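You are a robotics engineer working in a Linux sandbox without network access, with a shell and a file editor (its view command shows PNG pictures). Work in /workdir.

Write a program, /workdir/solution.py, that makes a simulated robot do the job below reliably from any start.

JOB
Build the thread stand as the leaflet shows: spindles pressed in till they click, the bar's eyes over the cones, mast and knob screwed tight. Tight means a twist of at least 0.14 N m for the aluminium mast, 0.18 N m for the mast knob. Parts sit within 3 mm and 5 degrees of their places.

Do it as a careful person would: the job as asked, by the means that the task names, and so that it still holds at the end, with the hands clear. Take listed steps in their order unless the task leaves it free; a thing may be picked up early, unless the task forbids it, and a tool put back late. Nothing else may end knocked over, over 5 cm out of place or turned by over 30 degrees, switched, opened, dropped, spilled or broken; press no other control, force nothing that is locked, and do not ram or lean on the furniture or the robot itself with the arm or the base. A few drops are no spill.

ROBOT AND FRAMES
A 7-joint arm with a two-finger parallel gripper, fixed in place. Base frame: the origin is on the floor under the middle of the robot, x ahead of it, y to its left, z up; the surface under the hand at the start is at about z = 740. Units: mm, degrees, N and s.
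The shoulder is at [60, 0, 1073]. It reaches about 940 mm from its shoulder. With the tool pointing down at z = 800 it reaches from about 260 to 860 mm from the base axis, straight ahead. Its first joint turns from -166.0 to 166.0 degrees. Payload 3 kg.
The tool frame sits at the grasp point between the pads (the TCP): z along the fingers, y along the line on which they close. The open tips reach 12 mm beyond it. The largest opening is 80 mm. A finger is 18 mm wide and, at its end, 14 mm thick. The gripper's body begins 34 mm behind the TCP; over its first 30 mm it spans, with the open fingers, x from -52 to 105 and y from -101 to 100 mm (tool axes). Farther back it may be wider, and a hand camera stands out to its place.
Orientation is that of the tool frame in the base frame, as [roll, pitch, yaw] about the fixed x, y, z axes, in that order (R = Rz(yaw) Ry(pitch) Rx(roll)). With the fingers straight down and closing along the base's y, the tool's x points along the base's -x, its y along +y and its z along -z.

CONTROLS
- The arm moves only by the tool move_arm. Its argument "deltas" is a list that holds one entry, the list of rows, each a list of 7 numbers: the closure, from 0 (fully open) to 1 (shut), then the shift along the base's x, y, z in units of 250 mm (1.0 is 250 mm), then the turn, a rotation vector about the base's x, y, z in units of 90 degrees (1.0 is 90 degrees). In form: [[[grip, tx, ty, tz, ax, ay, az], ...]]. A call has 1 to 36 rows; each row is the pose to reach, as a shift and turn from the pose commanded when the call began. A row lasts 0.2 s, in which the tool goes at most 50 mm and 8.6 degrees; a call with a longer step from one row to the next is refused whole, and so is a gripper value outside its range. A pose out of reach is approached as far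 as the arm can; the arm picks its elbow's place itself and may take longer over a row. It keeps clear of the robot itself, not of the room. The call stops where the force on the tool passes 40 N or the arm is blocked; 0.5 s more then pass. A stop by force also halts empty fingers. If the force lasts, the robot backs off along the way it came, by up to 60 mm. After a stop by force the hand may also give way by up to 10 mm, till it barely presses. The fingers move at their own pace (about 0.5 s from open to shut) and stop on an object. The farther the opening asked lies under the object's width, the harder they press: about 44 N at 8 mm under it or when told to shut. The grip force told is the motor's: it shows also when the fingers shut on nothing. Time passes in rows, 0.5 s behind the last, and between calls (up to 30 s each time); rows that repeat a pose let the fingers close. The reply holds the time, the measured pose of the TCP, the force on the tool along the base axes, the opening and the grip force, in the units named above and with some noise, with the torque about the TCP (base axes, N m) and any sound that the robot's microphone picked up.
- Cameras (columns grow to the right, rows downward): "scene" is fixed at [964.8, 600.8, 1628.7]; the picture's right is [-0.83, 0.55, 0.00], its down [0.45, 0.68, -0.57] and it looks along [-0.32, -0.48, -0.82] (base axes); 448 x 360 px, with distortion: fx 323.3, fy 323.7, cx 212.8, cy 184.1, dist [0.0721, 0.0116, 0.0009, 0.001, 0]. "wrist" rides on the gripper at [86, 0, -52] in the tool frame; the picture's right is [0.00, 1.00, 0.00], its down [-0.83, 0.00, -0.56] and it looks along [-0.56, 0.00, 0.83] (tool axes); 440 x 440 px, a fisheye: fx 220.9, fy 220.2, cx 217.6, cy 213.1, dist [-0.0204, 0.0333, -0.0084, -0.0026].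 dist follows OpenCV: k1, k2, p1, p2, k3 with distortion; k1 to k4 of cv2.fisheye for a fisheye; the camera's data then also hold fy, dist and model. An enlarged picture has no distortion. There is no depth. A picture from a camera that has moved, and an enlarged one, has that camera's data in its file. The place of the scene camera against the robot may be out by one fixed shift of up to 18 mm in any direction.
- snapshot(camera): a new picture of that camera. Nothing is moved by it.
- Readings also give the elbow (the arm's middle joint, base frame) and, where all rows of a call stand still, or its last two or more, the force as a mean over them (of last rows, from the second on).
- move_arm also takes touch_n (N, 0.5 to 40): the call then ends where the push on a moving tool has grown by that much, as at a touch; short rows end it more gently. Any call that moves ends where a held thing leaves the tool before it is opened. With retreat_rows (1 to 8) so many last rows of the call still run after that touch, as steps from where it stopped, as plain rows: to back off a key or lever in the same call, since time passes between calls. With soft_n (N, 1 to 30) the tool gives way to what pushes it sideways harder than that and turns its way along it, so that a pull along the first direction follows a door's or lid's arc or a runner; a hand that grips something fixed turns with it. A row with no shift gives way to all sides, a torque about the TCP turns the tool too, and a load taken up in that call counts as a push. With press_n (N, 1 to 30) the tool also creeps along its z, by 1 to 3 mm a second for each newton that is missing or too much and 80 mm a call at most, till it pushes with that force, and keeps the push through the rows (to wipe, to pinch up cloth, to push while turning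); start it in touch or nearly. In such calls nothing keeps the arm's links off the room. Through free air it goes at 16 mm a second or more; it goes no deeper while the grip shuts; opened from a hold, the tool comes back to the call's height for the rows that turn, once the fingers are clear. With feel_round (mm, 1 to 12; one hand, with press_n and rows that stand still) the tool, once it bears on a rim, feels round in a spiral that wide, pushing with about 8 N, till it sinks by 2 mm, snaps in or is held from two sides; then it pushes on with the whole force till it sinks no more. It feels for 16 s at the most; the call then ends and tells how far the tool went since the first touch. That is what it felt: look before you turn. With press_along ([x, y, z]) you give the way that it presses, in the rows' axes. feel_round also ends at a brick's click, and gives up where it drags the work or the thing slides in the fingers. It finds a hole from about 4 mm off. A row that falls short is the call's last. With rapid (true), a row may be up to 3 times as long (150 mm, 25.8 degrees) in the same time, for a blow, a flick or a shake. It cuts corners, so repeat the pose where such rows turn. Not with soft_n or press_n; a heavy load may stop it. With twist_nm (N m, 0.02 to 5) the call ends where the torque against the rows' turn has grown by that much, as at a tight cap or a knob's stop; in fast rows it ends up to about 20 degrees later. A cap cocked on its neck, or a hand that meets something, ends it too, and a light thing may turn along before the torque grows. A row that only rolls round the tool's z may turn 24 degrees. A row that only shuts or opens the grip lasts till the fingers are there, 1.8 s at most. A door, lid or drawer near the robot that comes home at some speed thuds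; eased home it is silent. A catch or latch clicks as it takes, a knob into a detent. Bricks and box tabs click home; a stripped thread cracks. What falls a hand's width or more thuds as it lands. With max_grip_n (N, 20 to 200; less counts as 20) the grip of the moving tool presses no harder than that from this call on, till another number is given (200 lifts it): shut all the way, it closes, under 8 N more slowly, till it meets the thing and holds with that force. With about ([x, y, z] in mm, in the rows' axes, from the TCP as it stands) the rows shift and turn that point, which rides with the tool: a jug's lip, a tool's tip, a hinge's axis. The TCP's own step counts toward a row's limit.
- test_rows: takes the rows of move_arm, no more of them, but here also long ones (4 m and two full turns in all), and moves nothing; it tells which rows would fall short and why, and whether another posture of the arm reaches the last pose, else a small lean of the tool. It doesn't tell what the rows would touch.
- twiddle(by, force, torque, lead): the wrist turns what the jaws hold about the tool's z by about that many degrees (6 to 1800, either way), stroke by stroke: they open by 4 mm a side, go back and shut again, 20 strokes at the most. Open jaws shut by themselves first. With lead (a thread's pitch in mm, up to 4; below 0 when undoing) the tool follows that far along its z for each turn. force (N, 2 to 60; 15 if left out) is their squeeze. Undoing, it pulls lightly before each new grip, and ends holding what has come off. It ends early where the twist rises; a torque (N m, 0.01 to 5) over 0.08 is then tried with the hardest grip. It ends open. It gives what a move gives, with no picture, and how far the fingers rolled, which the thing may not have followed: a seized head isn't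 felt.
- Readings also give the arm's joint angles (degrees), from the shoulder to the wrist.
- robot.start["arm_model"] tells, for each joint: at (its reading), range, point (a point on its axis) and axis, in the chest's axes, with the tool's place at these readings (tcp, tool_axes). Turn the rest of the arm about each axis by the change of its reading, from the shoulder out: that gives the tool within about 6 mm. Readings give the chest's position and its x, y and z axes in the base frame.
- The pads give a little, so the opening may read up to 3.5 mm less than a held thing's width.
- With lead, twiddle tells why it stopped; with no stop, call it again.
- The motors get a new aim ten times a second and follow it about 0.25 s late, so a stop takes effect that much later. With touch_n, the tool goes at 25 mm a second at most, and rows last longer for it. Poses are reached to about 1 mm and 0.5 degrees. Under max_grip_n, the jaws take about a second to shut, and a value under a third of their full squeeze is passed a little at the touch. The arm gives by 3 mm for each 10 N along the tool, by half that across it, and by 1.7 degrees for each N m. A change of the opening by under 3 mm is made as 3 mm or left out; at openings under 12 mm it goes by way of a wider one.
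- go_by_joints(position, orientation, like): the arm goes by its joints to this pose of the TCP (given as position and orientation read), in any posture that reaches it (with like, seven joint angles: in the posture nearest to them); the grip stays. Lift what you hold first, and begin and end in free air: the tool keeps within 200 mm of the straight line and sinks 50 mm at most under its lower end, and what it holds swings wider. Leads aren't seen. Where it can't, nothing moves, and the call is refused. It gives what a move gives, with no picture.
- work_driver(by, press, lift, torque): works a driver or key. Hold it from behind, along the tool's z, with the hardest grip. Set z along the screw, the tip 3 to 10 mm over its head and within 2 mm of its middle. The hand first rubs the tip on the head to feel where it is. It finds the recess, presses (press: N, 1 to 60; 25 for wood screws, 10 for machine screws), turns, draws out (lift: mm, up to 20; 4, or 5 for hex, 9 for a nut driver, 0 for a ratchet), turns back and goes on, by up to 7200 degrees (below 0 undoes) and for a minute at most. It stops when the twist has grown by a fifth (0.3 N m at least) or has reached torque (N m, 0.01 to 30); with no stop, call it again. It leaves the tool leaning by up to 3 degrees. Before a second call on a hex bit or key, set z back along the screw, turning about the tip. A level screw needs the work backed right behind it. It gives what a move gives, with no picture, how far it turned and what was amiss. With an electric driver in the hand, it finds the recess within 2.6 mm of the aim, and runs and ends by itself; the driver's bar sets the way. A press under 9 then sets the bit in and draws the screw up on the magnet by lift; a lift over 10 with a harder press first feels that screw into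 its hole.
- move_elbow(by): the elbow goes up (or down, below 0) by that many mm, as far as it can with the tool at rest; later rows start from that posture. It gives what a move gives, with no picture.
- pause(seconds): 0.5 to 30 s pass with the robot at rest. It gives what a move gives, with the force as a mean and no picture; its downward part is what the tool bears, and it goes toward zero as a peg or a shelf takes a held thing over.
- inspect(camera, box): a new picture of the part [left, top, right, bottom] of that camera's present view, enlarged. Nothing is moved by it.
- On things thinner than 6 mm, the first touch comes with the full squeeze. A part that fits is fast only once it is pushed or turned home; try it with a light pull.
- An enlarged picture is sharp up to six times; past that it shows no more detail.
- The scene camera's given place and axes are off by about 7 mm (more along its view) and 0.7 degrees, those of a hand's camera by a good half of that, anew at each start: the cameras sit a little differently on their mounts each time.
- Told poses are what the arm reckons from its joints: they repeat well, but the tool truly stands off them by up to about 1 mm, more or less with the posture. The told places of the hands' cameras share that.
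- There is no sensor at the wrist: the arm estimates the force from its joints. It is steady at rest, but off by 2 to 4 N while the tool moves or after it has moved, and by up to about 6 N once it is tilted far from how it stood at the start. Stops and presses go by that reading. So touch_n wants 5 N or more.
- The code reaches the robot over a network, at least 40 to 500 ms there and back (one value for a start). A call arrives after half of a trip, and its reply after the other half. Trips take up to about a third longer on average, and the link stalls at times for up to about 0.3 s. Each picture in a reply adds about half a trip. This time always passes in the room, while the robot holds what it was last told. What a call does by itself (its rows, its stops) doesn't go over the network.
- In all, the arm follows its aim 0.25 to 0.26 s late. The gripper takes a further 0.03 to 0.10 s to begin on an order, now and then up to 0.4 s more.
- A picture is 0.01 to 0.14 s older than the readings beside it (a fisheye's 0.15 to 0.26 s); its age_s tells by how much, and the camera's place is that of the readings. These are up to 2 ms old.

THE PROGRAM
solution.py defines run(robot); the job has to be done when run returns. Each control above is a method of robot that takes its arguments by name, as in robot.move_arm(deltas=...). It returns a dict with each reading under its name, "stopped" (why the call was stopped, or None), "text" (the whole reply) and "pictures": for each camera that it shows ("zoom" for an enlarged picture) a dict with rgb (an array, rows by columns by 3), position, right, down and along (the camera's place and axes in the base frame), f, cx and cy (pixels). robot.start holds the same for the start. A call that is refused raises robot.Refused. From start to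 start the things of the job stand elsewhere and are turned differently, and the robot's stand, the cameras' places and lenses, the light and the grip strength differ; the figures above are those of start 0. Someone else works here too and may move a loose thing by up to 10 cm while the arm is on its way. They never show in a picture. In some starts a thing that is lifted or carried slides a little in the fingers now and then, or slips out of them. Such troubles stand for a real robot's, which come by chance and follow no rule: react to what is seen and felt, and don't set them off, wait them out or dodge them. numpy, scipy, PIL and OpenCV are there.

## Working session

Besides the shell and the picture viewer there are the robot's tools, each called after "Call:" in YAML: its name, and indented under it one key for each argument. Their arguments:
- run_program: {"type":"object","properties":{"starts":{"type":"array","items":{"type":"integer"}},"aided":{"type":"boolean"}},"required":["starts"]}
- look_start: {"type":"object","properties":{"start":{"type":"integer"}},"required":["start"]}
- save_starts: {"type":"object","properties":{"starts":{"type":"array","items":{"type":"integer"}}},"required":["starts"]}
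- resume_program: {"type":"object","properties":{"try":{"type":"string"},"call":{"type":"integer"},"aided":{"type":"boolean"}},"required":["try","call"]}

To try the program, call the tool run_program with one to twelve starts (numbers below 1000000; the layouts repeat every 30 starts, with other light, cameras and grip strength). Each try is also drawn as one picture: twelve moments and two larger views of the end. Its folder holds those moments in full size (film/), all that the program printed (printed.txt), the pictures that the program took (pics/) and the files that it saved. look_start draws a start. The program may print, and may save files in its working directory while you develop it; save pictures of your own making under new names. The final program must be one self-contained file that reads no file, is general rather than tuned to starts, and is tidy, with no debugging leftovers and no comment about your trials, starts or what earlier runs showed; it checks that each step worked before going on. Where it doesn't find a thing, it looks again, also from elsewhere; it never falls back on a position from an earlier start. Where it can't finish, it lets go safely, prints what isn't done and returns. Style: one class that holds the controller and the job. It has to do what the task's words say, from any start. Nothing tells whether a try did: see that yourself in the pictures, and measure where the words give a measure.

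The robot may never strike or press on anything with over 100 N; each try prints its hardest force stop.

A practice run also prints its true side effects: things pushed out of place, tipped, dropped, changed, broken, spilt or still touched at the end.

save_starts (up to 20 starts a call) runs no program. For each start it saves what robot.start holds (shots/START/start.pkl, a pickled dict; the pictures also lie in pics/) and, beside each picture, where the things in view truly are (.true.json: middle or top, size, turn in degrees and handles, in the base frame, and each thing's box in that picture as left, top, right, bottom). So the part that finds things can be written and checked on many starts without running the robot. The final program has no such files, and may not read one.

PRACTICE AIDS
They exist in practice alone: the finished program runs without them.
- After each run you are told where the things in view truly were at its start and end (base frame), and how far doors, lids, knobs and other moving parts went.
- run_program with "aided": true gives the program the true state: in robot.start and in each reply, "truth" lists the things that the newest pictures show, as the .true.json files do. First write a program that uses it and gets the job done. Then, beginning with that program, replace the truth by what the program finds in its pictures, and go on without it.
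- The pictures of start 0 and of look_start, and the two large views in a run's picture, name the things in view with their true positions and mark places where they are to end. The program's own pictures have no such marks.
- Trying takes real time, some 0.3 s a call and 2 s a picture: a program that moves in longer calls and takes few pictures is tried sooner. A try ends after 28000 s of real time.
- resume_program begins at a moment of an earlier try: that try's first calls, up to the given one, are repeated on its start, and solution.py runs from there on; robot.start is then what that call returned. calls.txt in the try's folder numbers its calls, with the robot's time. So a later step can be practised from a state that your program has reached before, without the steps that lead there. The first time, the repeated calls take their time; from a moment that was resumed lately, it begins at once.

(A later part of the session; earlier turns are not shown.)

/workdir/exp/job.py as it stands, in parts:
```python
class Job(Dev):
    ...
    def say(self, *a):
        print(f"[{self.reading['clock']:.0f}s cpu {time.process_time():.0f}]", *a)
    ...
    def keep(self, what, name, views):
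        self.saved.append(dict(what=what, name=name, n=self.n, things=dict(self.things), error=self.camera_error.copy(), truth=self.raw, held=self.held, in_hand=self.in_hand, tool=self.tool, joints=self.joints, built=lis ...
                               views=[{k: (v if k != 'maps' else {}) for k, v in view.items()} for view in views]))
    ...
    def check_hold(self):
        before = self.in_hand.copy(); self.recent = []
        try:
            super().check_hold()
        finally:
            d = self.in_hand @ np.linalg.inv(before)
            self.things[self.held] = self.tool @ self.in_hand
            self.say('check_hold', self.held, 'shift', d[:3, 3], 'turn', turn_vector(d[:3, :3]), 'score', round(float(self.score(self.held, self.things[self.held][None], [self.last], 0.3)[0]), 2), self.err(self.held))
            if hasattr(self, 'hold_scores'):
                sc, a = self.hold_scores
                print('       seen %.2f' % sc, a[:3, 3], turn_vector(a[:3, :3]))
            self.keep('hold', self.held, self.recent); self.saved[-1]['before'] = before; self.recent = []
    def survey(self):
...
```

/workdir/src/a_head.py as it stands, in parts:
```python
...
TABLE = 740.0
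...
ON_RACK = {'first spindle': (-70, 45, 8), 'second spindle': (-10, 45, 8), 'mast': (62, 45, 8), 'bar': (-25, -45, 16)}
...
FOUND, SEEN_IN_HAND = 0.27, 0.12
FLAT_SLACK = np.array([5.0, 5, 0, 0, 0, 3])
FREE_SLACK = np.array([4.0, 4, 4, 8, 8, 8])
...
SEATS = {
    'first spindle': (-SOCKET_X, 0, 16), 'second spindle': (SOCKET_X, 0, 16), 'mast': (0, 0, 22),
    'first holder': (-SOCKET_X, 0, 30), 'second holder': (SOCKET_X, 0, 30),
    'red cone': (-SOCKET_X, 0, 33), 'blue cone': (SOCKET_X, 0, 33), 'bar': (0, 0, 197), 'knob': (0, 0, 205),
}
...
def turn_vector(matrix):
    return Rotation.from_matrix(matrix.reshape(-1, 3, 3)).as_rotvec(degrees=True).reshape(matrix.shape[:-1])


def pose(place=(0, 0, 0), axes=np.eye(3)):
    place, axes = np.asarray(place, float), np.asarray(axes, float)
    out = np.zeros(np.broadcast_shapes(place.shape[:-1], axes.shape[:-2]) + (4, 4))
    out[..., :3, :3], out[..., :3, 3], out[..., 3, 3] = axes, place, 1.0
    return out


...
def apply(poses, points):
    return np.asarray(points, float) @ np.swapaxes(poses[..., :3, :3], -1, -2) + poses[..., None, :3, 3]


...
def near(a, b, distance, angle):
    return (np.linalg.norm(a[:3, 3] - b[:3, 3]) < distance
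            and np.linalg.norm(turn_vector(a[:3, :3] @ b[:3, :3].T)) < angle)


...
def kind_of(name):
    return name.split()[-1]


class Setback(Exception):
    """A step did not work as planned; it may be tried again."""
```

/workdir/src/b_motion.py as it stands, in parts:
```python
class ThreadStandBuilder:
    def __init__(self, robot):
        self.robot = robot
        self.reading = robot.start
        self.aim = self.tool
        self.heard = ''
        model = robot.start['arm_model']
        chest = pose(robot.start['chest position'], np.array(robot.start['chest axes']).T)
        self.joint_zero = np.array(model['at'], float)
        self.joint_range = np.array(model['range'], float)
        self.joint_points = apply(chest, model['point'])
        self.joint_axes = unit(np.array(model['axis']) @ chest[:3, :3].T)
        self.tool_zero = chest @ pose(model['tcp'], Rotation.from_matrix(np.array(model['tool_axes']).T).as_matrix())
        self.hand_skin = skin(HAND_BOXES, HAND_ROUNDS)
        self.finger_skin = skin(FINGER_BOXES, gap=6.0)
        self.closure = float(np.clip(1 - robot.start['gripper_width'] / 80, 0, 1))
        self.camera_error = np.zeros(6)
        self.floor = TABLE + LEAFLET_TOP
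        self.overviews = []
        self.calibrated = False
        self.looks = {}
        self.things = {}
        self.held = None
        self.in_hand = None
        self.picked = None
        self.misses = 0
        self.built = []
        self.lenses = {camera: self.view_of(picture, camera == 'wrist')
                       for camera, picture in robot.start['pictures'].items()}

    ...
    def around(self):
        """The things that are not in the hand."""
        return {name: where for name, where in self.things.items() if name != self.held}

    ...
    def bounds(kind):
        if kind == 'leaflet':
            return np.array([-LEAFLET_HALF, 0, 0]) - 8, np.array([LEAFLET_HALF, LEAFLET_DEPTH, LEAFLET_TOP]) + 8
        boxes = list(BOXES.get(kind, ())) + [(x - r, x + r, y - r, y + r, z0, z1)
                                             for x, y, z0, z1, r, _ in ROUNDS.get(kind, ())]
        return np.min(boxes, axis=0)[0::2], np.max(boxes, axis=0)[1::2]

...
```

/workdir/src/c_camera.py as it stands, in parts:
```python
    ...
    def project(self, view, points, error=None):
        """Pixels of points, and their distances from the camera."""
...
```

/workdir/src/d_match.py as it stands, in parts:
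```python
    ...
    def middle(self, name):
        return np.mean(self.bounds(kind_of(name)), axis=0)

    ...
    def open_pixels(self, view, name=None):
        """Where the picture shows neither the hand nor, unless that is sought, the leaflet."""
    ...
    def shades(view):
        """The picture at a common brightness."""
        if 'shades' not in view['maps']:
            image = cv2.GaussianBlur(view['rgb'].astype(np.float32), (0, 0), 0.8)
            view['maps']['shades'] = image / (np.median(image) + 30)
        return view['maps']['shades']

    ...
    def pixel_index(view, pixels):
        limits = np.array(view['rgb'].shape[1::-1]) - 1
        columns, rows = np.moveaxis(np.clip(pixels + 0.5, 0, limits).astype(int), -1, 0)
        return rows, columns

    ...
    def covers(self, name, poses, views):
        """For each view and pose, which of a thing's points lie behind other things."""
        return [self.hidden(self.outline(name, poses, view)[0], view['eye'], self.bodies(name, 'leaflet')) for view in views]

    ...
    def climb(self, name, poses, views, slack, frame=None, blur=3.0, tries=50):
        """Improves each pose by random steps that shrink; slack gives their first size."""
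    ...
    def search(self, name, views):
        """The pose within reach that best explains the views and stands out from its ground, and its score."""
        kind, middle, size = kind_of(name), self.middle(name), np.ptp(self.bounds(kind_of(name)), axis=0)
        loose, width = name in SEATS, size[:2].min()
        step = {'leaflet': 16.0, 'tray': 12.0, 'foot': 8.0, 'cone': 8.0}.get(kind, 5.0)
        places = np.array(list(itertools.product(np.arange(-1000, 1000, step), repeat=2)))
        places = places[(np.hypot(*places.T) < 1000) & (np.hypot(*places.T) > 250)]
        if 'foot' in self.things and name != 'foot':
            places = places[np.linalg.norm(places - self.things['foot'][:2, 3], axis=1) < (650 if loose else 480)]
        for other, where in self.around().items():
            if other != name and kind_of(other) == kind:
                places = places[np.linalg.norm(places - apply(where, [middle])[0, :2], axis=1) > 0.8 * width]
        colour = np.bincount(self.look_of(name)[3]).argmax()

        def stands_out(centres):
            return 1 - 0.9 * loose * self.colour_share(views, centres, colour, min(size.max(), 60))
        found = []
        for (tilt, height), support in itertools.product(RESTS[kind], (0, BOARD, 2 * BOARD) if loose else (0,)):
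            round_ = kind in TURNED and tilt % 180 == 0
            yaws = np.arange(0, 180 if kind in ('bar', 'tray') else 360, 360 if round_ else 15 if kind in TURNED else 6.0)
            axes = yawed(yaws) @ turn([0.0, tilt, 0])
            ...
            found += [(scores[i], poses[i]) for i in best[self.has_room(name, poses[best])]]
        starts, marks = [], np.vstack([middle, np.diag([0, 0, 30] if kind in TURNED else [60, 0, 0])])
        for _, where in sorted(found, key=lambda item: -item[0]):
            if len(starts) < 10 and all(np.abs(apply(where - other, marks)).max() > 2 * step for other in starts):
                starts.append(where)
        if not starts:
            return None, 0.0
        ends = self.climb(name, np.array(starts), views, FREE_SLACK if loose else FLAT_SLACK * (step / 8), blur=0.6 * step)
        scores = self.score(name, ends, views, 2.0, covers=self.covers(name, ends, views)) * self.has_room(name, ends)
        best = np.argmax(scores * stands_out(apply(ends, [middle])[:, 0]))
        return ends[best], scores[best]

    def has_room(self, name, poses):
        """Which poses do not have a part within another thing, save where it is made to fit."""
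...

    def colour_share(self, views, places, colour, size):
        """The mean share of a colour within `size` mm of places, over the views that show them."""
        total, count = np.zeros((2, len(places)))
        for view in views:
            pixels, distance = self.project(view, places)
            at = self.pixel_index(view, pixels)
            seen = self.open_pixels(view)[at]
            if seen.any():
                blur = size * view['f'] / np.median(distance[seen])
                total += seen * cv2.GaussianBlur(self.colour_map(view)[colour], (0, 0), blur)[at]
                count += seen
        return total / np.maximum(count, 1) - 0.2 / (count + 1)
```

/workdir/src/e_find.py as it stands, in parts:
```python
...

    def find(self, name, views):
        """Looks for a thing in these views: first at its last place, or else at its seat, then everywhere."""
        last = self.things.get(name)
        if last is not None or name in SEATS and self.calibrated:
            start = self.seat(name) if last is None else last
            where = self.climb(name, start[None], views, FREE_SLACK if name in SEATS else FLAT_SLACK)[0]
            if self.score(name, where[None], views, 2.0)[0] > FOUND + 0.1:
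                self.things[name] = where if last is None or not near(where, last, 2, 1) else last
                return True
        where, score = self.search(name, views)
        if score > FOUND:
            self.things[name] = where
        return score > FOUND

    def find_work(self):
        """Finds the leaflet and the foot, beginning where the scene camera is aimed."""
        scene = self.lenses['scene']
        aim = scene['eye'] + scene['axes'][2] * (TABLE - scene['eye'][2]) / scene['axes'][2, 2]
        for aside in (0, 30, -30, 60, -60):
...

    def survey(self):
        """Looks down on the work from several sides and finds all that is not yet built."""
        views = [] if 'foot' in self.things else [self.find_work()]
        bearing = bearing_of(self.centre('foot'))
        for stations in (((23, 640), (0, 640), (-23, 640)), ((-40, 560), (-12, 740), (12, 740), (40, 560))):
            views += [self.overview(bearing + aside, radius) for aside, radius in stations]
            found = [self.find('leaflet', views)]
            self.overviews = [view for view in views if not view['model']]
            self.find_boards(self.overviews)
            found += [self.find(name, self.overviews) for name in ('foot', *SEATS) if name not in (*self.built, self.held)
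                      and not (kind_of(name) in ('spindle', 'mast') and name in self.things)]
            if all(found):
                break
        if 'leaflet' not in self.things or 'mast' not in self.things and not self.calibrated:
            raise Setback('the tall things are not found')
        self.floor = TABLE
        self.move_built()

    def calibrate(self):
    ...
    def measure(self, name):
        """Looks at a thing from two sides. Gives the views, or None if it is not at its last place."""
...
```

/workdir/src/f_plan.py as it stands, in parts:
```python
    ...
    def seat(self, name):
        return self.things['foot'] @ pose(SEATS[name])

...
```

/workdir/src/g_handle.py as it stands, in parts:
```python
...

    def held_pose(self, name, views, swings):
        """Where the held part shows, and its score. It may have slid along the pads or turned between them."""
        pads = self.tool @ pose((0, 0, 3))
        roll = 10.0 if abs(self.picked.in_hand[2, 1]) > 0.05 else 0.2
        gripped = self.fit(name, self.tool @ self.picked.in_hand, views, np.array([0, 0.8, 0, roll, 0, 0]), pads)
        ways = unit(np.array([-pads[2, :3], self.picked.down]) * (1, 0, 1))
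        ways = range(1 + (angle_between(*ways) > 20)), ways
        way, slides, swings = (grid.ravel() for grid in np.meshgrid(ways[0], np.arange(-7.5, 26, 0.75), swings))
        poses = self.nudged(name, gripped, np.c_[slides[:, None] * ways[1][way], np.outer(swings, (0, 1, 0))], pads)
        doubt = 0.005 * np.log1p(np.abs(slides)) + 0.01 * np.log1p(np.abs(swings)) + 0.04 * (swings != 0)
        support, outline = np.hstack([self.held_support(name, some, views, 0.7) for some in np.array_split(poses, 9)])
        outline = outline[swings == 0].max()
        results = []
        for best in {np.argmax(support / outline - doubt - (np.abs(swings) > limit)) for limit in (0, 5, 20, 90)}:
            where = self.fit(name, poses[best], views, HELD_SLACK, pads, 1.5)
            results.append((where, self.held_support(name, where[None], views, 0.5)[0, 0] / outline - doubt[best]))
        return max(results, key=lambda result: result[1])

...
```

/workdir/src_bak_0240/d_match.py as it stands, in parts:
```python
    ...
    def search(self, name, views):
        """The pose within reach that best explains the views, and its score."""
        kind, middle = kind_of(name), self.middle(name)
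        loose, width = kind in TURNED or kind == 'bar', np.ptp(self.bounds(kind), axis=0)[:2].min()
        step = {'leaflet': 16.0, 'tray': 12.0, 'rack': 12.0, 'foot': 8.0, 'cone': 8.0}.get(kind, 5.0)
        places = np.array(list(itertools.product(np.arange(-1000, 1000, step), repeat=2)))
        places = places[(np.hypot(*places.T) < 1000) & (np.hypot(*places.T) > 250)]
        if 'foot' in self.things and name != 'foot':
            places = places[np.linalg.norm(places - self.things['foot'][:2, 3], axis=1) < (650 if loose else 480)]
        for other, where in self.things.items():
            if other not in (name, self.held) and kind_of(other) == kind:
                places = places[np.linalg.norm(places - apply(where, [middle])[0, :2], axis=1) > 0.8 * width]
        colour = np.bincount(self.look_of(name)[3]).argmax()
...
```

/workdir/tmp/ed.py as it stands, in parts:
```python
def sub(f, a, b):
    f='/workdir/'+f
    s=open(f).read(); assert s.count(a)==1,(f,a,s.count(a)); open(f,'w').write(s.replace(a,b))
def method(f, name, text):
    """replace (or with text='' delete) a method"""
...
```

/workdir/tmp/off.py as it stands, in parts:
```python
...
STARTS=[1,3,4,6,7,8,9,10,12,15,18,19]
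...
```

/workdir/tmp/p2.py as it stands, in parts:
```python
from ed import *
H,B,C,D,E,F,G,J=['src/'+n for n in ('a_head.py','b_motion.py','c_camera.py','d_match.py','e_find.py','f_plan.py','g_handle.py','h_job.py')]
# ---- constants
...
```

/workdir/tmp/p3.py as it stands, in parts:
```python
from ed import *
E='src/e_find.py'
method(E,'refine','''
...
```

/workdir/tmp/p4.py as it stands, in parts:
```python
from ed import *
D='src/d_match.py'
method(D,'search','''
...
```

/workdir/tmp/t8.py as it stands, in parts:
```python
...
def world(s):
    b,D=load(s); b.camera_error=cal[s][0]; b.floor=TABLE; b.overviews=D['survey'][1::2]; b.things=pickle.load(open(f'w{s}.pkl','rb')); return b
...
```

```bash
cd /workdir && grep -n -E "Setback|heard: [^s]|left the" runs/01[2-5]*/printed.txt | cut -c1-260; grep -h check_hold runs/01[45]*/printed.txt | awk '{print}' | grep -v "shift \[ *-\?0\. *-\?0\. *-\?0\. *\]" | cut -c1-150
```

```text
runs/012_start0/printed.txt:228:Setback: the mast is not in the fingers.
runs/012_start0/printed.txt:274:Setback: the red cone has been moved.
runs/012_start0/printed.txt:434:Setback: the mast cannot be gripped.
runs/012_start0/printed.txt:564:Setback: the mast cannot be gripped.
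runs/012_start0/printed.txt:691:Setback: the mast cannot be gripped.
runs/013_start0/printed.txt:441:Setback: the knob has not come tight.
runs/013_start0/printed.txt:469:  #342 move_arm  p[573.9, 254.0, 1031.5] F[-0.6, -1.0, 0.1] T[0.11, -0.06, 0.05] w0.0 g33.7 stopped in row 19: the held thing left the tool; the commanded pose is now the measured one
runs/013_start0/printed.txt:470:Setback: stopped on the way: stopped in row 19: the held thing left the tool; the commanded pose is now the measured one.
runs/013_start0/printed.txt:519:  #373 move_arm  p[692.4, 204.1, 958.8] F[-0.8, 0.9, -0.6] T[-0.16, -0.2, 0.18] w0.0 g30.4 stopped in row 13: the held thing left the tool; the commanded pose is now the measured one
runs/013_start0/printed.txt:520:Setback: stopped on the way: stopped in row 13: the held thing left the tool; the commanded pose is now the measured one.
runs/013_start0/printed.txt:558:Setback: the knob cannot be gripped.
runs/013_start0/printed.txt:578:  #409 move_arm  p[714.8, 134.8, 990.0] F[-0.2, 1.2, -0.8] T[-0.23, -0.06, 0.23] w0.0 g30.2 stopped in row 12: the held thing left the tool; the commanded pose is now the measured one
runs/013_start0/printed.txt:579:Setback: stopped on the way: stopped in row 12: the held thing left the tool; the commanded pose is now the measured one.
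runs/014_start8/printed.txt:372:  #252 move_arm  p[719.6, 277.6, 876.7] d[0. 0. 0.] F[0.2, 1.1, 1.1] T[0.01, 0.09, 0.0] w0.0 g17.8 heard: thud stopped in row 8: the held thing left the tool; the commanded pose is now the measured one
runs/014_start8/printed.txt:373:Setback: stopped on the way: stopped in row 8: the held thing left the tool; the commanded pose is now the measured one.
runs/015_start1/printed.txt:148:Setback: the mast has not come tight.
runs/015_start2/printed.txt:90:Setback: the first spindle is not in the fingers.
runs/015_start2/printed.txt:280:Setback: the bar has been moved.
runs/015_start2/printed.txt:435:Setback: the first spindle cannot be gripped.
runs/015_start2/printed.txt:593:Setback: the first spindle cannot be gripped.
runs/015_start2/printed.txt:754:Setback: the first spindle cannot be gripped.
runs/015_start5/printed.txt:195:Setback: the second holder has been moved.
[98s cpu 23] check_hold first spindle shift [-0.03 -0.03 17.73] turn [ 0. -0. -0.] score 0.48 at [575.36 473.51 829.93] tilt 0.1 yaw -100.3 err [ 0.36
[150s cpu 27] check_hold second spindle shift [-0.02  0.02 -6.11] turn [-0.  0. -0.] score 0.54 at [509.4  377.63 852.91] tilt 0.3 yaw -170.5 err [ 0.
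[155s cpu 28] check_hold second spindle shift [ 0.01 -0.01  5.65] turn [-0. -0.  0.] score 0.4 at [509.27 378.43 841.67] tilt 0.1 yaw -165.6 err [ 0.2
[650s cpu 59] check_hold bar shift [0.01 0.   2.52] turn [-0. -0.  0.] score 0.36 at [542.15 425.8  980.65] tilt 0.2 yaw -125.4 err [ 0.15 -1.2  -0.35
[715s cpu 64] check_hold knob shift [-1.93 -0.51  1.07] turn [ 0.12 -0.53 -0.01] score 0.54 at [542.92 427.82 985.68] tilt 0.7 yaw -95.5 err [ 0.92  1
[737s cpu 71] check_hold knob shift [-0.   -0.    1.39] turn [ 0. -0.  0.] score 0.25 at [695.74 -59.09 985.83] tilt 0.1 yaw -76.6 err [-0.26 -0.09 -0
[696s cpu 72] check_hold knob shift [-0.17 -0.17 -0.06] turn [ 0.    2.85 -0.  ] score 0.45 at [786.32 142.36 986.8 ] tilt 2.8 yaw 126.2 err [ 0.32 -0
[951s cpu 82] check_hold knob shift [-0.15 -0.4   0.1 ] turn [-0.01  2.16  0.  ] score 0.47 at [600.33 522.05 986.46] tilt 2.3 yaw 157.1 err [ 0.33  0
[311s cpu 68] check_hold knob shift [-0.18 -0.08 -0.24] turn [ 0.01  2.12 -0.  ] score 0.47 at [ 99.67 699.39 773.7 ] tilt 2.1 yaw -128.3 err [-0.33 -
[535s cpu 118] check_hold knob shift [-2.03 -0.11  2.01] turn [ 0.   0.3 -0. ] score 0.6 at [101.15 751.5  772.2 ] tilt 0.2 yaw -107.8 err [ 0.15  1.5
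[586s cpu 132] check_hold knob shift [-2.03 -0.    2.13] turn [-0.    0.16  0.  ] score 0.57 at [101.15 751.96 771.19] tilt 0.1 yaw -117.4 err [ 1.15 
[1073s cpu 261] check_hold knob shift [-1.99 -0.12  1.95] turn [-0.    0.04 -0.  ] score 0.55 at [100.71 701.57 770.58] tilt 0.2 yaw -118.0 err [ 0.71
[1126s cpu 275] check_hold knob shift [-2.04 -0.24  1.99] turn [-0.    0.18 -0.  ] score 0.58 at [101.49 701.84 771.17] tilt 0.4 yaw -117.9 err [ 0.49
[177s cpu 38] check_hold mast shift [ 0.07 -0.29  0.43] turn [-0.18  0.64 -0.  ] score 0.6 at [565.62 484.35 895.8 ] tilt 0.8 yaw 167.4 err [-0.38 -0.
[516s cpu 66] check_hold blue cone shift [ 0.1  -0.68 -1.1 ] turn [ 0.09 -0.72 -0.  ] score 0.69 at [511.08 498.06 939.76] tilt 0.7 yaw -47.8 err [0.0
```

```bash
cd /workdir && cat > tmp/p5.py <<'EOF'
from ed import *
H,B,C,D,E,F,G,J=['src/'+n for n in ('a_head.py','b_motion.py','c_camera.py','d_match.py','e_find.py','f_plan.py','g_handle.py','h_job.py')]
sub(D,'''            return 1 - 0.9 * loose * self.colour_share(views, centres, colour, min(size.max(), 60))
''','''            if kind in ('spindle', 'mast'):
                return self.novelty(views, centres)
            return 1 - 0.9 * self.colour_share(views, centres, colour, width) if kind == 'knob' else np.ones(len(centres))
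''')
sub(D,'''        kind, middle, size = kind_of(name), self.middle(name), np.ptp(self.bounds(kind_of(name)), axis=0)
        loose, width = name in SEATS, size[:2].min()
''','''        kind, middle = kind_of(name), self.middle(name)
        loose, width = name in SEATS, np.ptp(self.bounds(kind), axis=0)[:2].min()
''')
sub(D,'''    def colour_share(self''','''    def novelty(self, views, places):
        """How far places look other than in the first overviews, from near 0 to 1."""
        def colours(view):
            at = self.pixel_index(view, self.project(view, places)[0])
            return np.where(self.open_pixels(view)[at][:, None], cv2.GaussianBlur(self.shades(view), (0, 0), 1.8)[at], np.nan)
        before = np.array([colours(view) for view in self.first_overviews or views])
        change = np.array([np.fmin.reduce(np.linalg.norm(colours(view) - before, axis=2)) for view in views])
        return np.clip(np.nansum(change, axis=0) / (np.isfinite(change).sum(axis=0) + 0.1) / 0.2, 0.05, 1)

    def colour_share(self''')
sub(B,'''        self.overviews = []
''','''        self.overviews = []
        self.first_overviews = []
''')
sub(E,'''        self.floor = TABLE
''','''        self.floor = TABLE
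        self.first_overviews = self.first_overviews or self.overviews
''')
method(E,'find','''
    def find(self, name, views):
        """Looks for a thing in these views: first at its last place or in its own places, then everywhere."""
        last = self.things.get(name)
        guesses = [last]
        if last is None:
            guesses = [self.seat(name)] if name in SEATS and self.calibrated else []
            guesses += [self.things['rack'] @ pose(ON_RACK[name])] if name in ON_RACK and 'rack' in self.things else []
        for guess in guesses:
            where = self.climb(name, guess[None], views, FREE_SLACK if name in SEATS else FLAT_SLACK)[0]
            if self.score(name, where[None], views, 2.0)[0] > FOUND + 0.1:
                self.things[name] = guess if near(where, guess, 2, 1) else where
                return True
        where, score = self.search(name, views)
        if score > FOUND:
            self.things[name] = where
        return score > FOUND
''')
sub('exp/job.py','''            if hasattr(self, 'hold_scores'):
                sc, a = self.hold_scores
                print('       seen %.2f' % sc, a[:3, 3], turn_vector(a[:3, :3]))
''','')
sub('exp/job.py','''    def survey(self):''','''    def held_pose(self, name, views, swings):
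        where, sc = super().held_pose(name, views, swings)
        a = np.linalg.inv(self.tool) @ where @ np.linalg.inv(self.picked.in_hand)
        print('       seen %.2f' % sc, len(swings), a[:3, 3], turn_vector(a[:3, :3]))
        return where, sc
    def search(self, name, views):
        where, sc = super().search(name, views)
        self.say('search', name, round(float(sc), 2), None if where is None else (apply(where, [self.middle(name)])[0], where[:3, 2]))
        return where, sc
    def survey(self):''')
sub('exp/job.py',"built=list(self.built),","built=list(self.built), picked=self.picked and tuple(self.picked), misses=self.misses,")
EOF
cd tmp && python3 p5.py && cd .. && ./build.sh exp/job.py && cd tmp && cat > t16.py <<'EOF'
from t8 import *
for s in STARTS:
    b=world(s); V=b.overviews; b.things['rack']=b.climb('rack',b.things['rack'][None],V,FLAT_SLACK)[0]; line=''
    for n in ON_RACK:
        g=b.things['rack']@pose(ON_RACK[n]); w=b.climb(n,g[None],V,FREE_SLACK)[0]; w2=b.climb(n,b.seat(n)[None],V,FREE_SLACK)[0]
        line+=f" {n[:6]} {b.score(n,g[None],V,2.0)[0]:.2f} {b.score(n,w[None],V,2.0)[0]:.2f} d{np.linalg.norm((w-g)[:3,3]):.0f} seat {b.score(n,w2[None],V,2.0)[0]:.2f}|"
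    for n in ('first holder','red cone','knob'): line+=f" {b.score(n,b.climb(n,b.seat(n)[None],V,FREE_SLACK)[:1],V,2.0)[0]:.2f}"
    print(s,line,'rack %.2f'%b.score('rack',b.things['rack'][None],V,3.0)[0])
EOF
python3 t16.py
```

```text
1  first  0.27 0.30 d5 seat 0.02| second 0.18 0.24 d13 seat 0.00| mast 0.24 0.20 d1 seat 0.09| bar 0.50 0.51 d0 seat 0.01| 0.03 0.03 0.01 rack 0.68
3  first  0.41 0.43 d3 seat 0.01| second 0.28 0.30 d3 seat 0.00| mast 0.29 0.32 d2 seat 0.09| bar 0.54 0.54 d0 seat 0.03| 0.02 0.02 0.01 rack 0.76
4  first  0.27 0.29 d4 seat 0.00| second 0.32 0.35 d2 seat 0.05| mast 0.20 0.17 d4 seat 0.07| bar 0.46 0.47 d1 seat 0.01| 0.03 0.02 0.01 rack 0.69
6  first  0.27 0.30 d2 seat 0.01| second 0.25 0.27 d4 seat 0.00| mast 0.19 0.16 d2 seat 0.11| bar 0.50 0.52 d1 seat 0.01| 0.03 0.03 0.00 rack 0.70
7  first  0.34 0.37 d2 seat 0.00| second 0.26 0.28 d1 seat 0.01| mast 0.24 0.23 d1 seat 0.10| bar 0.51 0.52 d1 seat 0.02| 0.03 0.03 0.03 rack 0.64
8  first  0.24 0.25 d2 seat 0.02| second 0.26 0.27 d3 seat 0.01| mast 0.11 0.11 d6 seat 0.08| bar 0.50 0.50 d0 seat 0.01| 0.02 0.02 0.03 rack 0.66
9  first  0.34 0.38 d6 seat 0.02| second 0.24 0.31 d10 seat 0.05| mast 0.15 0.14 d5 seat 0.09| bar 0.53 0.54 d2 seat 0.02| 0.02 0.03 0.02 rack 0.71
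10  first  0.26 0.32 d8 seat 0.02| second 0.29 0.30 d3 seat 0.01| mast 0.21 0.21 d1 seat 0.09| bar 0.53 0.53 d0 seat 0.01| 0.03 0.02 0.03 rack 0.72
12  first  0.23 0.24 d16 seat 0.03| second 0.23 0.27 d4 seat 0.01| mast 0.14 0.17 d5 seat 0.10| bar 0.58 0.59 d1 seat 0.03| 0.03 0.03 0.02 rack 0.79
15  first  0.24 0.27 d5 seat 0.01| second 0.22 0.27 d7 seat 0.02| mast 0.18 0.17 d7 seat 0.17| bar 0.52 0.52 d1 seat 0.02| 0.03 0.05 0.02 rack 0.71
18  first  0.25 0.30 d10 seat 0.03| second 0.22 0.26 d4 seat 0.03| mast 0.20 0.19 d1 seat 0.09| bar 0.50 0.52 d3 seat 0.02| 0.02 0.03 0.03 rack 0.68
19  first  0.18 0.24 d6 seat 0.00| second 0.28 0.32 d7 seat 0.04| mast 0.12 0.11 d4 seat 0.09| bar 0.50 0.51 d1 seat 0.02| 0.03 0.02 0.02 rack 0.68
```

```bash
cd /workdir && cat > tmp/p6.py <<'EOF'
from ed import *
H,B,C,D,E,F,G,J=['src/'+n for n in ('a_head.py','b_motion.py','c_camera.py','d_match.py','e_find.py','f_plan.py','g_handle.py','h_job.py')]
method(E,'find','''
    def find(self, name, views):
        """Looks for a thing in these views: first at its last place, then everywhere."""
        if name in self.things:
            last = self.things[name]
            where = self.climb(name, last[None], views, FREE_SLACK if name in SEATS else FLAT_SLACK)[0]
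            if self.score(name, where[None], views, 2.0)[0] > FOUND + 0.1:
                self.things[name] = last if near(where, last, 2, 1) else where
                return True
        where, score = self.search(name, views)
        if score > FOUND:
            self.things[name] = where
        return score > FOUND
''')
method(E,'locate','''
    def guesses(self, name):
        """Where a thing may be: at its last place, where a new survey shows it, or in one of its own places."""
        yield self.things.get(name)
        for _ in range(2):
            if name != 'foot':
                self.things.pop(name, None)
            self.survey()
            yield self.things.get(name)
            if name in self.things and name in SEATS:
                self.ruled_out.append((name, self.centre(name)))
            if name in ON_RACK and 'rack' in self.things:
                yield self.things['rack'] @ pose(ON_RACK[name])
            if name in SEATS:
                yield self.seat(name)

    def locate(self, name):
        """Measures a thing, and searches for it if it has been moved. Gives the views."""
        self.ruled_out = []
        for guess in self.guesses(name):
            if guess is not None:
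                self.things[name] = guess
                views = self.measure(name)
                if views:
                    return views
        if name != 'foot':
            self.things.pop(name, None)
        raise Setback(f'the {name} is not found')
''')
sub(B,'''        self.first_overviews = []
''','''        self.first_overviews = []
        self.ruled_out = []
''')
sub(D,'''        for other, where in self.around().items():
            if other != name and kind_of(other) == kind:
                places = places[np.linalg.norm(places - apply(where, [middle])[0, :2], axis=1) > 0.8 * width]
''','''        taken = [(self.centre(other), 0.8 * width) for other in self.around() if other != name and kind_of(other) == kind]
        for centre, radius in taken + [(centre, 30) for other, centre in self.ruled_out if other == name]:
            places = places[np.linalg.norm(places - centre[:2], axis=1) > radius]
''')
sub(D,'''        scores = self.score(name, ends, views, 2.0, covers=self.covers(name, ends, views)) * self.has_room(name, ends)
        best = np.argmax(scores * stands_out(apply(ends, [middle])[:, 0]))
        return ends[best], scores[best]
''','''        scores = self.score(name, ends, views, 2.0, covers=self.covers(name, ends, views))
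        scores *= self.has_room(name, ends) * stands_out(apply(ends, [middle])[:, 0])
        return ends[scores.argmax()], scores.max()
''')
EOF
cd tmp && python3 p6.py && cd .. && ./build.sh exp/job.py
```

```text
(no output)
```

Call:
run_program:
  starts: [6,19,12]
  aided: true

```text
start 6: the program ran to its end; ended at 724 s after 287 calls; force stops 0; side effects: none; picture: runs/016_start6/film.png
truly, at the start (base frame, mm): oblong iron foot middle [509.0, 565.0, 757.0], turned 57.0 degrees; cone holder middle [699.0, 266.0, 762.0], turned 168.0 degrees; red thread cone middle [600.0, 307.0, 792.0], turned -40.0 degrees; cone holder middle [672.0, 370.0, 764.0], turned -27.0 degrees; blue thread cone middle [507.0, 409.0, 762.0], turned -94.0 degrees; thread guide bar middle [363.0, 790.0, 760.0], turned 135.0 degrees; wooden spindle middle [332.0, 694.0, 800.0], turned 135.0 degrees; wooden spindle middle [289.0, 736.0, 800.0], turned 135.0 degrees; aluminium mast middle [238.0, 787.0, 844.0], turned 135.0 degrees; mast knob middle [283.0, 642.0, 748.0], turned 67.0 degrees; thread stand leaflet middle [292.0, 428.0, 873.0], turned 139.0 degrees
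truly, at the end (base frame, mm): oblong iron foot middle [509.0, 565.0, 757.0], turned 57.0 degrees; cone holder middle [478.0, 517.0, 786.0], turned -91.0 degrees; red thread cone middle [478.0, 518.0, 825.0], turned 152.0 degrees; cone holder middle [541.0, 614.0, 786.0], turned -40.0 degrees; blue thread cone middle [474.0, 101.0, 792.0], turned 77.0 degrees; thread guide bar middle [363.0, 790.0, 760.0], turned 135.0 degrees; wooden spindle middle [477.0, 517.0, 809.0], turned 111.0 degrees; wooden spindle middle [541.0, 614.0, 809.0], turned 113.0 degrees; aluminium mast middle [509.0, 565.0, 858.0], turned 106.0 degrees; mast knob middle [283.0, 642.0, 748.0], turned 67.0 degrees; thread stand leaflet middle [292.0, 428.0, 873.0], turned 139.0 degrees
0.9, 876.0] d[ 0.1  0.1 -0.4] F[-1.4, -0.1, -4.8] T[-0.02, -0.22, 0.03] w40.0 g31.3 out of reach, approached as far as the arm can: row 1
Setback: no clear way.
[684s cpu 91] MOUNT blue cone
  #273 move_elbow {'by': 150} p[474.9, 100.9, 876.0] d[ 0.1  0.1 -0.4] F[-1.4, -0.1, -4.8] T[-0.02, -0.22, 0.02] w40.0 g30.7 out of reach, approached as far as the arm can: row 1
Setback: no clear way.
[687s cpu 94] MOUNT blue cone
  #274 move_elbow {'by': 150} p[474.9, 100.9, 876.0] d[ 0.1  0.1 -0.4] F[-1.3, 0.0, -4.8] T[-0.03, -0.21, 0.02] w40.0 g30.8 out of reach, approached as far as the arm can: row 1
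Setback: no clear way.
[690s cpu 96] MOUNT blue cone
  #275 move_elbow {'by': 150} p[474.9, 100.9, 876.0] d[ 0.1  0.1 -0.4] F[-1.4, 0.0, -4.8] T[-0.03, -0.23, 0.03] w40.0 g31.0 out of reach, approached as far as the arm can: row 1
Setback: no clear way.
[694s cpu 99] MOUNT blue cone
  #276 move_elbow {'by': 150} p[474.9, 100.9, 876.0] d[ 0.1  0.1 -0.4] F[-1.4, -0.1, -4.8] T[-0.02, -0.22, 0.03] w40.0 g31.1 out of reach, approached as far as the arm can: row 1
Setback: no clear way.
[697s cpu 104] put_down blue cone [475. 100. 740.]
  #277 move_arm  p[475.1, 100.0, 850.8] d[-0.2  0.2  0. ] F[-0.4, 2.4, -4.1] T[-0.18, 0.05, 0.15] w40.0 g30.8
  #278 inspect
  #279 inspect
       seen 0.25 1 [ 0.03 -0.22  0.02] [-0.01 -0.95 -0.  ]
[703s cpu 104] check_hold blue cone shift [ 0.03 -0.22  0.02] turn [-0.01 -0.95 -0.  ] score 0.67 at [475.08  99.77 817.49] tilt 0.8 yaw 146.7 err [ 0.08 -0.23  0.49] true yaw 77.0
  #280 move_arm  p[475.1, 99.9, 837.6] d[-0.3 -0.1 -0.2] F[-1.4, 1.6, -4.8] T[-0.07, -0.16, 0.14] w40.0 g31.3
  #281 move_arm {'touch_n': 8} p[475.4, 99.9, 826.5] d[0. 0. 0.] F[-0.6, 2.2, -3.5] T[-0.09, 0.09, 0.08] w40.0 g31.5 stopped in row 9: the force on the tool changed by as much as was asked; the commanded pose now lies on the row's line, as far along as the tool got
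  #282 move_arm  p[475.4, 99.9, 826.5] d[0. 0. 0.] F[-0.51, 2.18, -3.87] T[-0.09, 0.09, 0.08] w56.0 g0.1
  #283 move_arm  p[475.1, 100.0, 876.0] d[-0.3  0.1 -0.5] F[-2.1, 0.2, -2.1] T[-0.06, -0.26, 0.07] w56.0 g0.1
  #284 move_arm  p[544.0, 317.2, 969.2] d[0.4 0.5 0.3] F[-3.1, 1.0, -2.2] T[0.07, -0.36, -0.01] w56.0 g0.2
  #285 move_arm  p[510.0, 471.5, 1055.6] d[0.1 0.1 0.1] F[-3.6, 1.5, -2.3] T[-0.01, -0.41, -0.14] w56.0 g0.0
  #286 move_arm  p[400.7, 444.4, 1099.1] d[0.2 0.6 0.3] F[-3.8, 3.1, -3.6] T[-0.06, -0.35, -0.26] w56.0 g0.0
  #287 inspect
Not done: blue cone, bar, knob.
[724s cpu 104] END

start 19: the program ran to its end; ended at 884 s after 283 calls; force stops 0; side effects: none; picture: runs/016_start19/film.png
truly, at the start (base frame, mm): oblong iron foot middle [520.0, 453.0, 757.0], turned 177.0 degrees; cone holder middle [810.0, 221.0, 764.0], turned -78.0 degrees; red thread cone middle [637.0, 106.0, 762.0], turned -35.0 degrees; cone holder middle [675.0, 359.0, 763.0], turned 157.0 degrees; blue thread cone middle [519.0, 370.0, 763.0], turned 105.0 degrees; thread guide bar middle [370.0, 646.0, 760.0], turned 129.0 degrees; wooden spindle middle [328.0, 555.0, 800.0], turned 129.0 degrees; wooden spindle middle [290.0, 601.0, 800.0], turned 129.0 degrees; aluminium mast middle [245.0, 657.0, 844.0], turned 129.0 degrees; mast knob middle [346.0, 602.0, 756.0], turned -89.0 degrees; thread stand leaflet middle [348.0, 253.0, 873.0], turned 134.0 degrees
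truly, at the end (base frame, mm): oblong iron foot middle [520.0, 453.0, 757.0], turned 176.0 degrees; cone holder middle [462.0, 456.0, 786.0], turned 114.0 degrees; red thread cone middle [578.0, 448.0, 825.0], turned -154.0 degrees; cone holder middle [578.0, 448.0, 786.0], turned 43.0 degrees; blue thread cone middle [463.0, 456.0, 825.0], turned 154.0 degrees; thread guide bar middle [519.0, 452.0, 941.0], turned 180.0 degrees; wooden spindle middle [578.0, 449.0, 809.0], turned 102.0 degrees; aluminium mast middle [520.0, 453.0, 858.0], turned 99.0 degrees; mast knob middle [520.0, 453.0, 953.0], turned -115.0 degrees; thread stand leaflet middle [348.0, 253.0, 873.0], turned 134.0 degrees; mast board middle [319.0, 637.0, 754.0], turned 129.0 degrees
spect
[705s cpu 71] refine foot True [0.52] at [519.64 451.46 757.5 ] tilt 0.0 yaw 176.5 err [-0.36 -1.54  0.5 ] true yaw 176.0
  #269 inspect
       seen 0.30 1 [-0.06 -0.26 -1.01] [0.01 0.27 0.  ]
[705s cpu 72] check_hold knob shift [0. 0. 0.] turn [0. 0. 0.] score 0.06 at [519.53 451.06 986.59] tilt 0.4 yaw 172.2 err [-0.47  0.06 -0.41] true yaw -113.0
[705s cpu 72] lower knob [519.95 451.42 966.71] (array([ 0., -0.,  0.]), np.float64(171.47532610638368)) foot at [519.64 451.46 757.5 ] tilt 0.0 yaw 176.5 err [-0.36 -1.54  0.5 ] true yaw 176.0
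  #270 move_arm  p[519.8, 451.2, 975.7] d[-0.2 -0.2  0.5] F[1.0, -0.8, 0.7] T[0.18, 0.16, 0.0] w28.4 g37.9
  #271 move_arm {'touch_n': 10} p[519.5, 452.1, 966.3] d[-0.5  0.7  3.6] F[0.6, 2.6, 5.4] T[-0.08, 0.32, 0.07] w28.4 g37.9
  #272 twiddle {'by': 1800, 'force': 45, 'torque': 0.25, 'lead': 1.0} p[519.9, 451.9, 964.5] d[0. 0. 0.] F[0.86, 1.56, 0.07] T[-0.01, 0.37, -0.01] w44.6 g0.0 fingers rolled: 950.0 strokes: 6
  #273 twiddle {'by': 1800, 'force': 45, 'torque': 0.25, 'lead': 1.0} p[519.5, 452.4, 962.6] d[0. 0. 0.] F[1.91, -0.23, -0.4] T[0.11, 0.36, 0.14] w44.6 g0.0 fingers rolled: 900.0 strokes: 6
  #274 twiddle {'by': 1800, 'force': 45, 'torque': 0.25, 'lead': 1.0} p[519.5, 452.0, 962.4] d[0. 0. 0.] F[-0.09, 0.68, -0.94] T[0.07, 0.23, -0.01] w44.6 g0.1 fingers rolled: 286.0 strokes: 4 stopped: the twist at the wrist rose to the torque asked for
  #275 move_arm  p[519.6, 452.0, 962.4] d[0.1 0.  0. ] F[0.0, 0.66, -0.92] T[0.06, 0.23, -0.01] w44.6 g0.1
  #276 move_arm  p[519.4, 451.9, 1012.4] d[-0.1 -0.1  0. ] F[0.6, -0.8, 0.1] T[0.21, 0.24, 0.0] w44.6 g0.1
  #277 move_arm  p[492.3, 424.6, 1083.8] d[-0.   0.5 -0.2] F[0.0, -1.3, -0.1] T[0.21, 0.19, -0.04] w44.6 g0.0
  #278 inspect
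[871s cpu 72] refine knob True [0.84] at [520.11 452.3  952.5 ] tilt 0.0 yaw 0.0 err [ 0.11 -0.7  -0.5 ] true yaw -115.0
  #279 move_arm  p[547.1, 425.0, 1083.2] d[-0.3  0.  -0.3] F[0.6, 0.3, -1.3] T[0.16, 0.27, -0.02] w44.6 g0.2
  #280 inspect
[876s cpu 73] refine knob True [0.84, 0.73] at [519.76 451.9  953.38] tilt 0.0 yaw 0.0 err [-0.24 -1.1   0.38] true yaw -115.0
[876s cpu 73] off_seat knob (np.float64(0.5932196599468763), np.float64(0.00011459665254114654))
  #281 move_arm  p[485.1, 403.4, 1093.1] d[-0.1 -0.3 -0.3] F[2.5, -0.9, -1.5] T[0.22, 0.42, 0.15] w44.6 g0.1
  #282 move_arm  p[451.1, 392.0, 1099.0] d[-0.2 -0.1  0.2] F[1.0, -0.7, 0.5] T[0.18, 0.4, 0.11] w44.6 g0.1
  #283 inspect
The thread stand is built.
[883s cpu 74] END

start 12: the program ran to its end; ended at 817 s after 278 calls; force stops 1, the hardest at 60 N; side effects: none; picture: runs/016_start12/film.png
truly, at the start (base frame, mm): oblong iron foot middle [447.0, 493.0, 757.0], turned 93.0 degrees; cone holder middle [566.0, 329.0, 764.0], turned -145.0 degrees; red thread cone middle [735.0, 337.0, 800.0], turned 88.0 degrees; cone holder middle [683.0, 413.0, 764.0], turned -150.0 degrees; blue thread cone middle [625.0, 201.0, 792.0], turned 38.0 degrees; thread guide bar middle [314.0, 704.0, 760.0], turned 126.0 degrees; wooden spindle middle [267.0, 615.0, 800.0], turned 126.0 degrees; wooden spindle middle [232.0, 664.0, 800.0], turned 126.0 degrees; aluminium mast middle [190.0, 722.0, 844.0], turned 126.0 degrees; mast knob middle [204.0, 625.0, 754.0], turned 23.0 degrees; thread stand leaflet middle [201.0, 415.0, 873.0], turned 135.0 degrees; mast board middle [262.0, 698.0, 754.0], turned 126.0 degrees
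truly, at the end (base frame, mm): oblong iron foot middle [447.0, 493.0, 757.0], turned 93.0 degrees; cone holder middle [450.0, 436.0, 786.0], turned 124.0 degrees; red thread cone middle [451.0, 436.0, 825.0], turned 6.0 degrees; cone holder middle [445.0, 551.0, 786.0], turned -12.0 degrees; blue thread cone middle [445.0, 550.0, 825.0], turned 162.0 degrees; thread guide bar middle [447.0, 493.0, 941.0], turned 97.0 degrees; wooden spindle middle [449.0, 435.0, 809.0], turned 108.0 degrees; aluminium mast middle [447.0, 493.0, 858.0], turned 107.0 degrees; mast knob middle [447.0, 493.0, 953.0], turned -126.0 degrees; thread stand leaflet middle [201.0, 415.0, 873.0], turned 135.0 degrees; cone board middle [654.0, 357.0, 744.0], turned 135.0 degrees
  p[447.7, 492.5, 1005.7] d[ 0.3 -0.  -0.1] F[-2.5, -1.6, -0.1] T[0.21, -0.12, -0.12] w43.4 g0.0 stops so far: 1, the hardest at 60 N
  #265 move_arm {'touch_n': 10} p[447.2, 492.8, 965.8] d[-0.2  0.3  0. ] F[-0.4, -1.1, 1.2] T[0.2, 0.18, -0.07] w43.4 g0.0 stops so far: 1, the hardest at 60 N
  #266 move_arm  p[447.1, 492.6, 965.9] d[-0.3  0.   0.1] F[-1.11, -1.33, 1.33] T[0.2, 0.11, -0.08] w29.1 g29.0 stops so far: 1, the hardest at 60 N
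  #267 twiddle {'by': 1800, 'force': 45, 'torque': 0.25, 'lead': 1.0} p[446.4, 493.0, 964.1] d[0. 0. 0.] F[-1.27, 0.01, 0.75] T[-0.07, -0.15, -0.16] w45.1 g0.0 stops so far: 1, the hardest at 60 N fingers rolled: 940.0 strokes: 6
  #268 twiddle {'by': 1800, 'force': 45, 'torque': 0.25, 'lead': 1.0} p[446.9, 492.2, 961.6] d[0. 0. 0.] F[0.41, -0.65, 0.19] T[0.09, 0.18, -0.12] w45.1 g0.0 stops so far: 1, the hardest at 60 N fingers rolled: 900.0 strokes: 6
  #269 twiddle {'by': 1800, 'force': 45, 'torque': 0.25, 'lead': 1.0} p[447.0, 493.2, 960.9] d[0. 0. 0.] F[-0.7, -0.1, -1.89] T[0.09, 0.19, -0.13] w45.6 g0.1 stops so far: 1, the hardest at 60 N fingers rolled: 308.0 strokes: 4 stopped: the twist at the wrist rose to the torque asked for
  #270 move_arm  p[447.0, 493.2, 960.9] d[0. 0. 0.] F[-0.68, -0.11, -1.93] T[0.09, 0.17, -0.13] w42.5 g0.0 stops so far: 1, the hardest at 60 N
  #271 move_arm  p[446.7, 492.9, 1010.5] d[-0.3 -0.3 -0.4] F[-1.0, -1.2, -0.2] T[0.16, 0.04, -0.19] w42.5 g0.0 stops so far: 1, the hardest at 60 N
  #272 move_arm  p[409.7, 482.2, 1083.8] d[-0.4 -0.3 -0.2] F[0.0, -2.3, -0.4] T[0.28, 0.27, -0.24] w42.5 g0.0 stops so far: 1, the hardest at 60 N
  #273 inspect
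[805s cpu 67] refine knob True [0.83] at [447.19 492.7  952.9 ] tilt 0.0 yaw 0.3 err [ 0.19 -0.3  -0.1 ] true yaw -126.0
  #274 move_arm  p[457.6, 455.8, 1084.0] d[0.4 0.4 0.1] F[0.2, -0.9, -0.3] T[0.03, 0.11, -0.13] w42.5 g0.2 stops so far: 1, the hardest at 60 N
  #275 inspect
[810s cpu 68] refine knob True [0.83, 0.71] at [446.96 492.6  953.33] tilt 0.0 yaw 0.4 err [-0.04 -0.4   0.33] true yaw -126.0
[810s cpu 68] off_seat knob (np.float64(0.5719585270236303), np.float64(0.00011459665254114654))
  #276 move_arm  p[422.7, 447.8, 1093.3] d[-0.3  0.4  0.2] F[-0.5, -0.8, 1.2] T[0.24, 0.09, -0.15] w42.5 g0.2 stops so far: 1, the hardest at 60 N
  #277 move_arm  p[402.0, 442.4, 1098.5] d[ 0.  -0.1 -0.3] F[0.0, -0.5, 0.6] T[0.09, 0.25, 0.06] w42.5 g0.1 stops so far: 1, the hardest at 60 N
  #278 inspect
The thread stand is built.
[817s cpu 68] END
```

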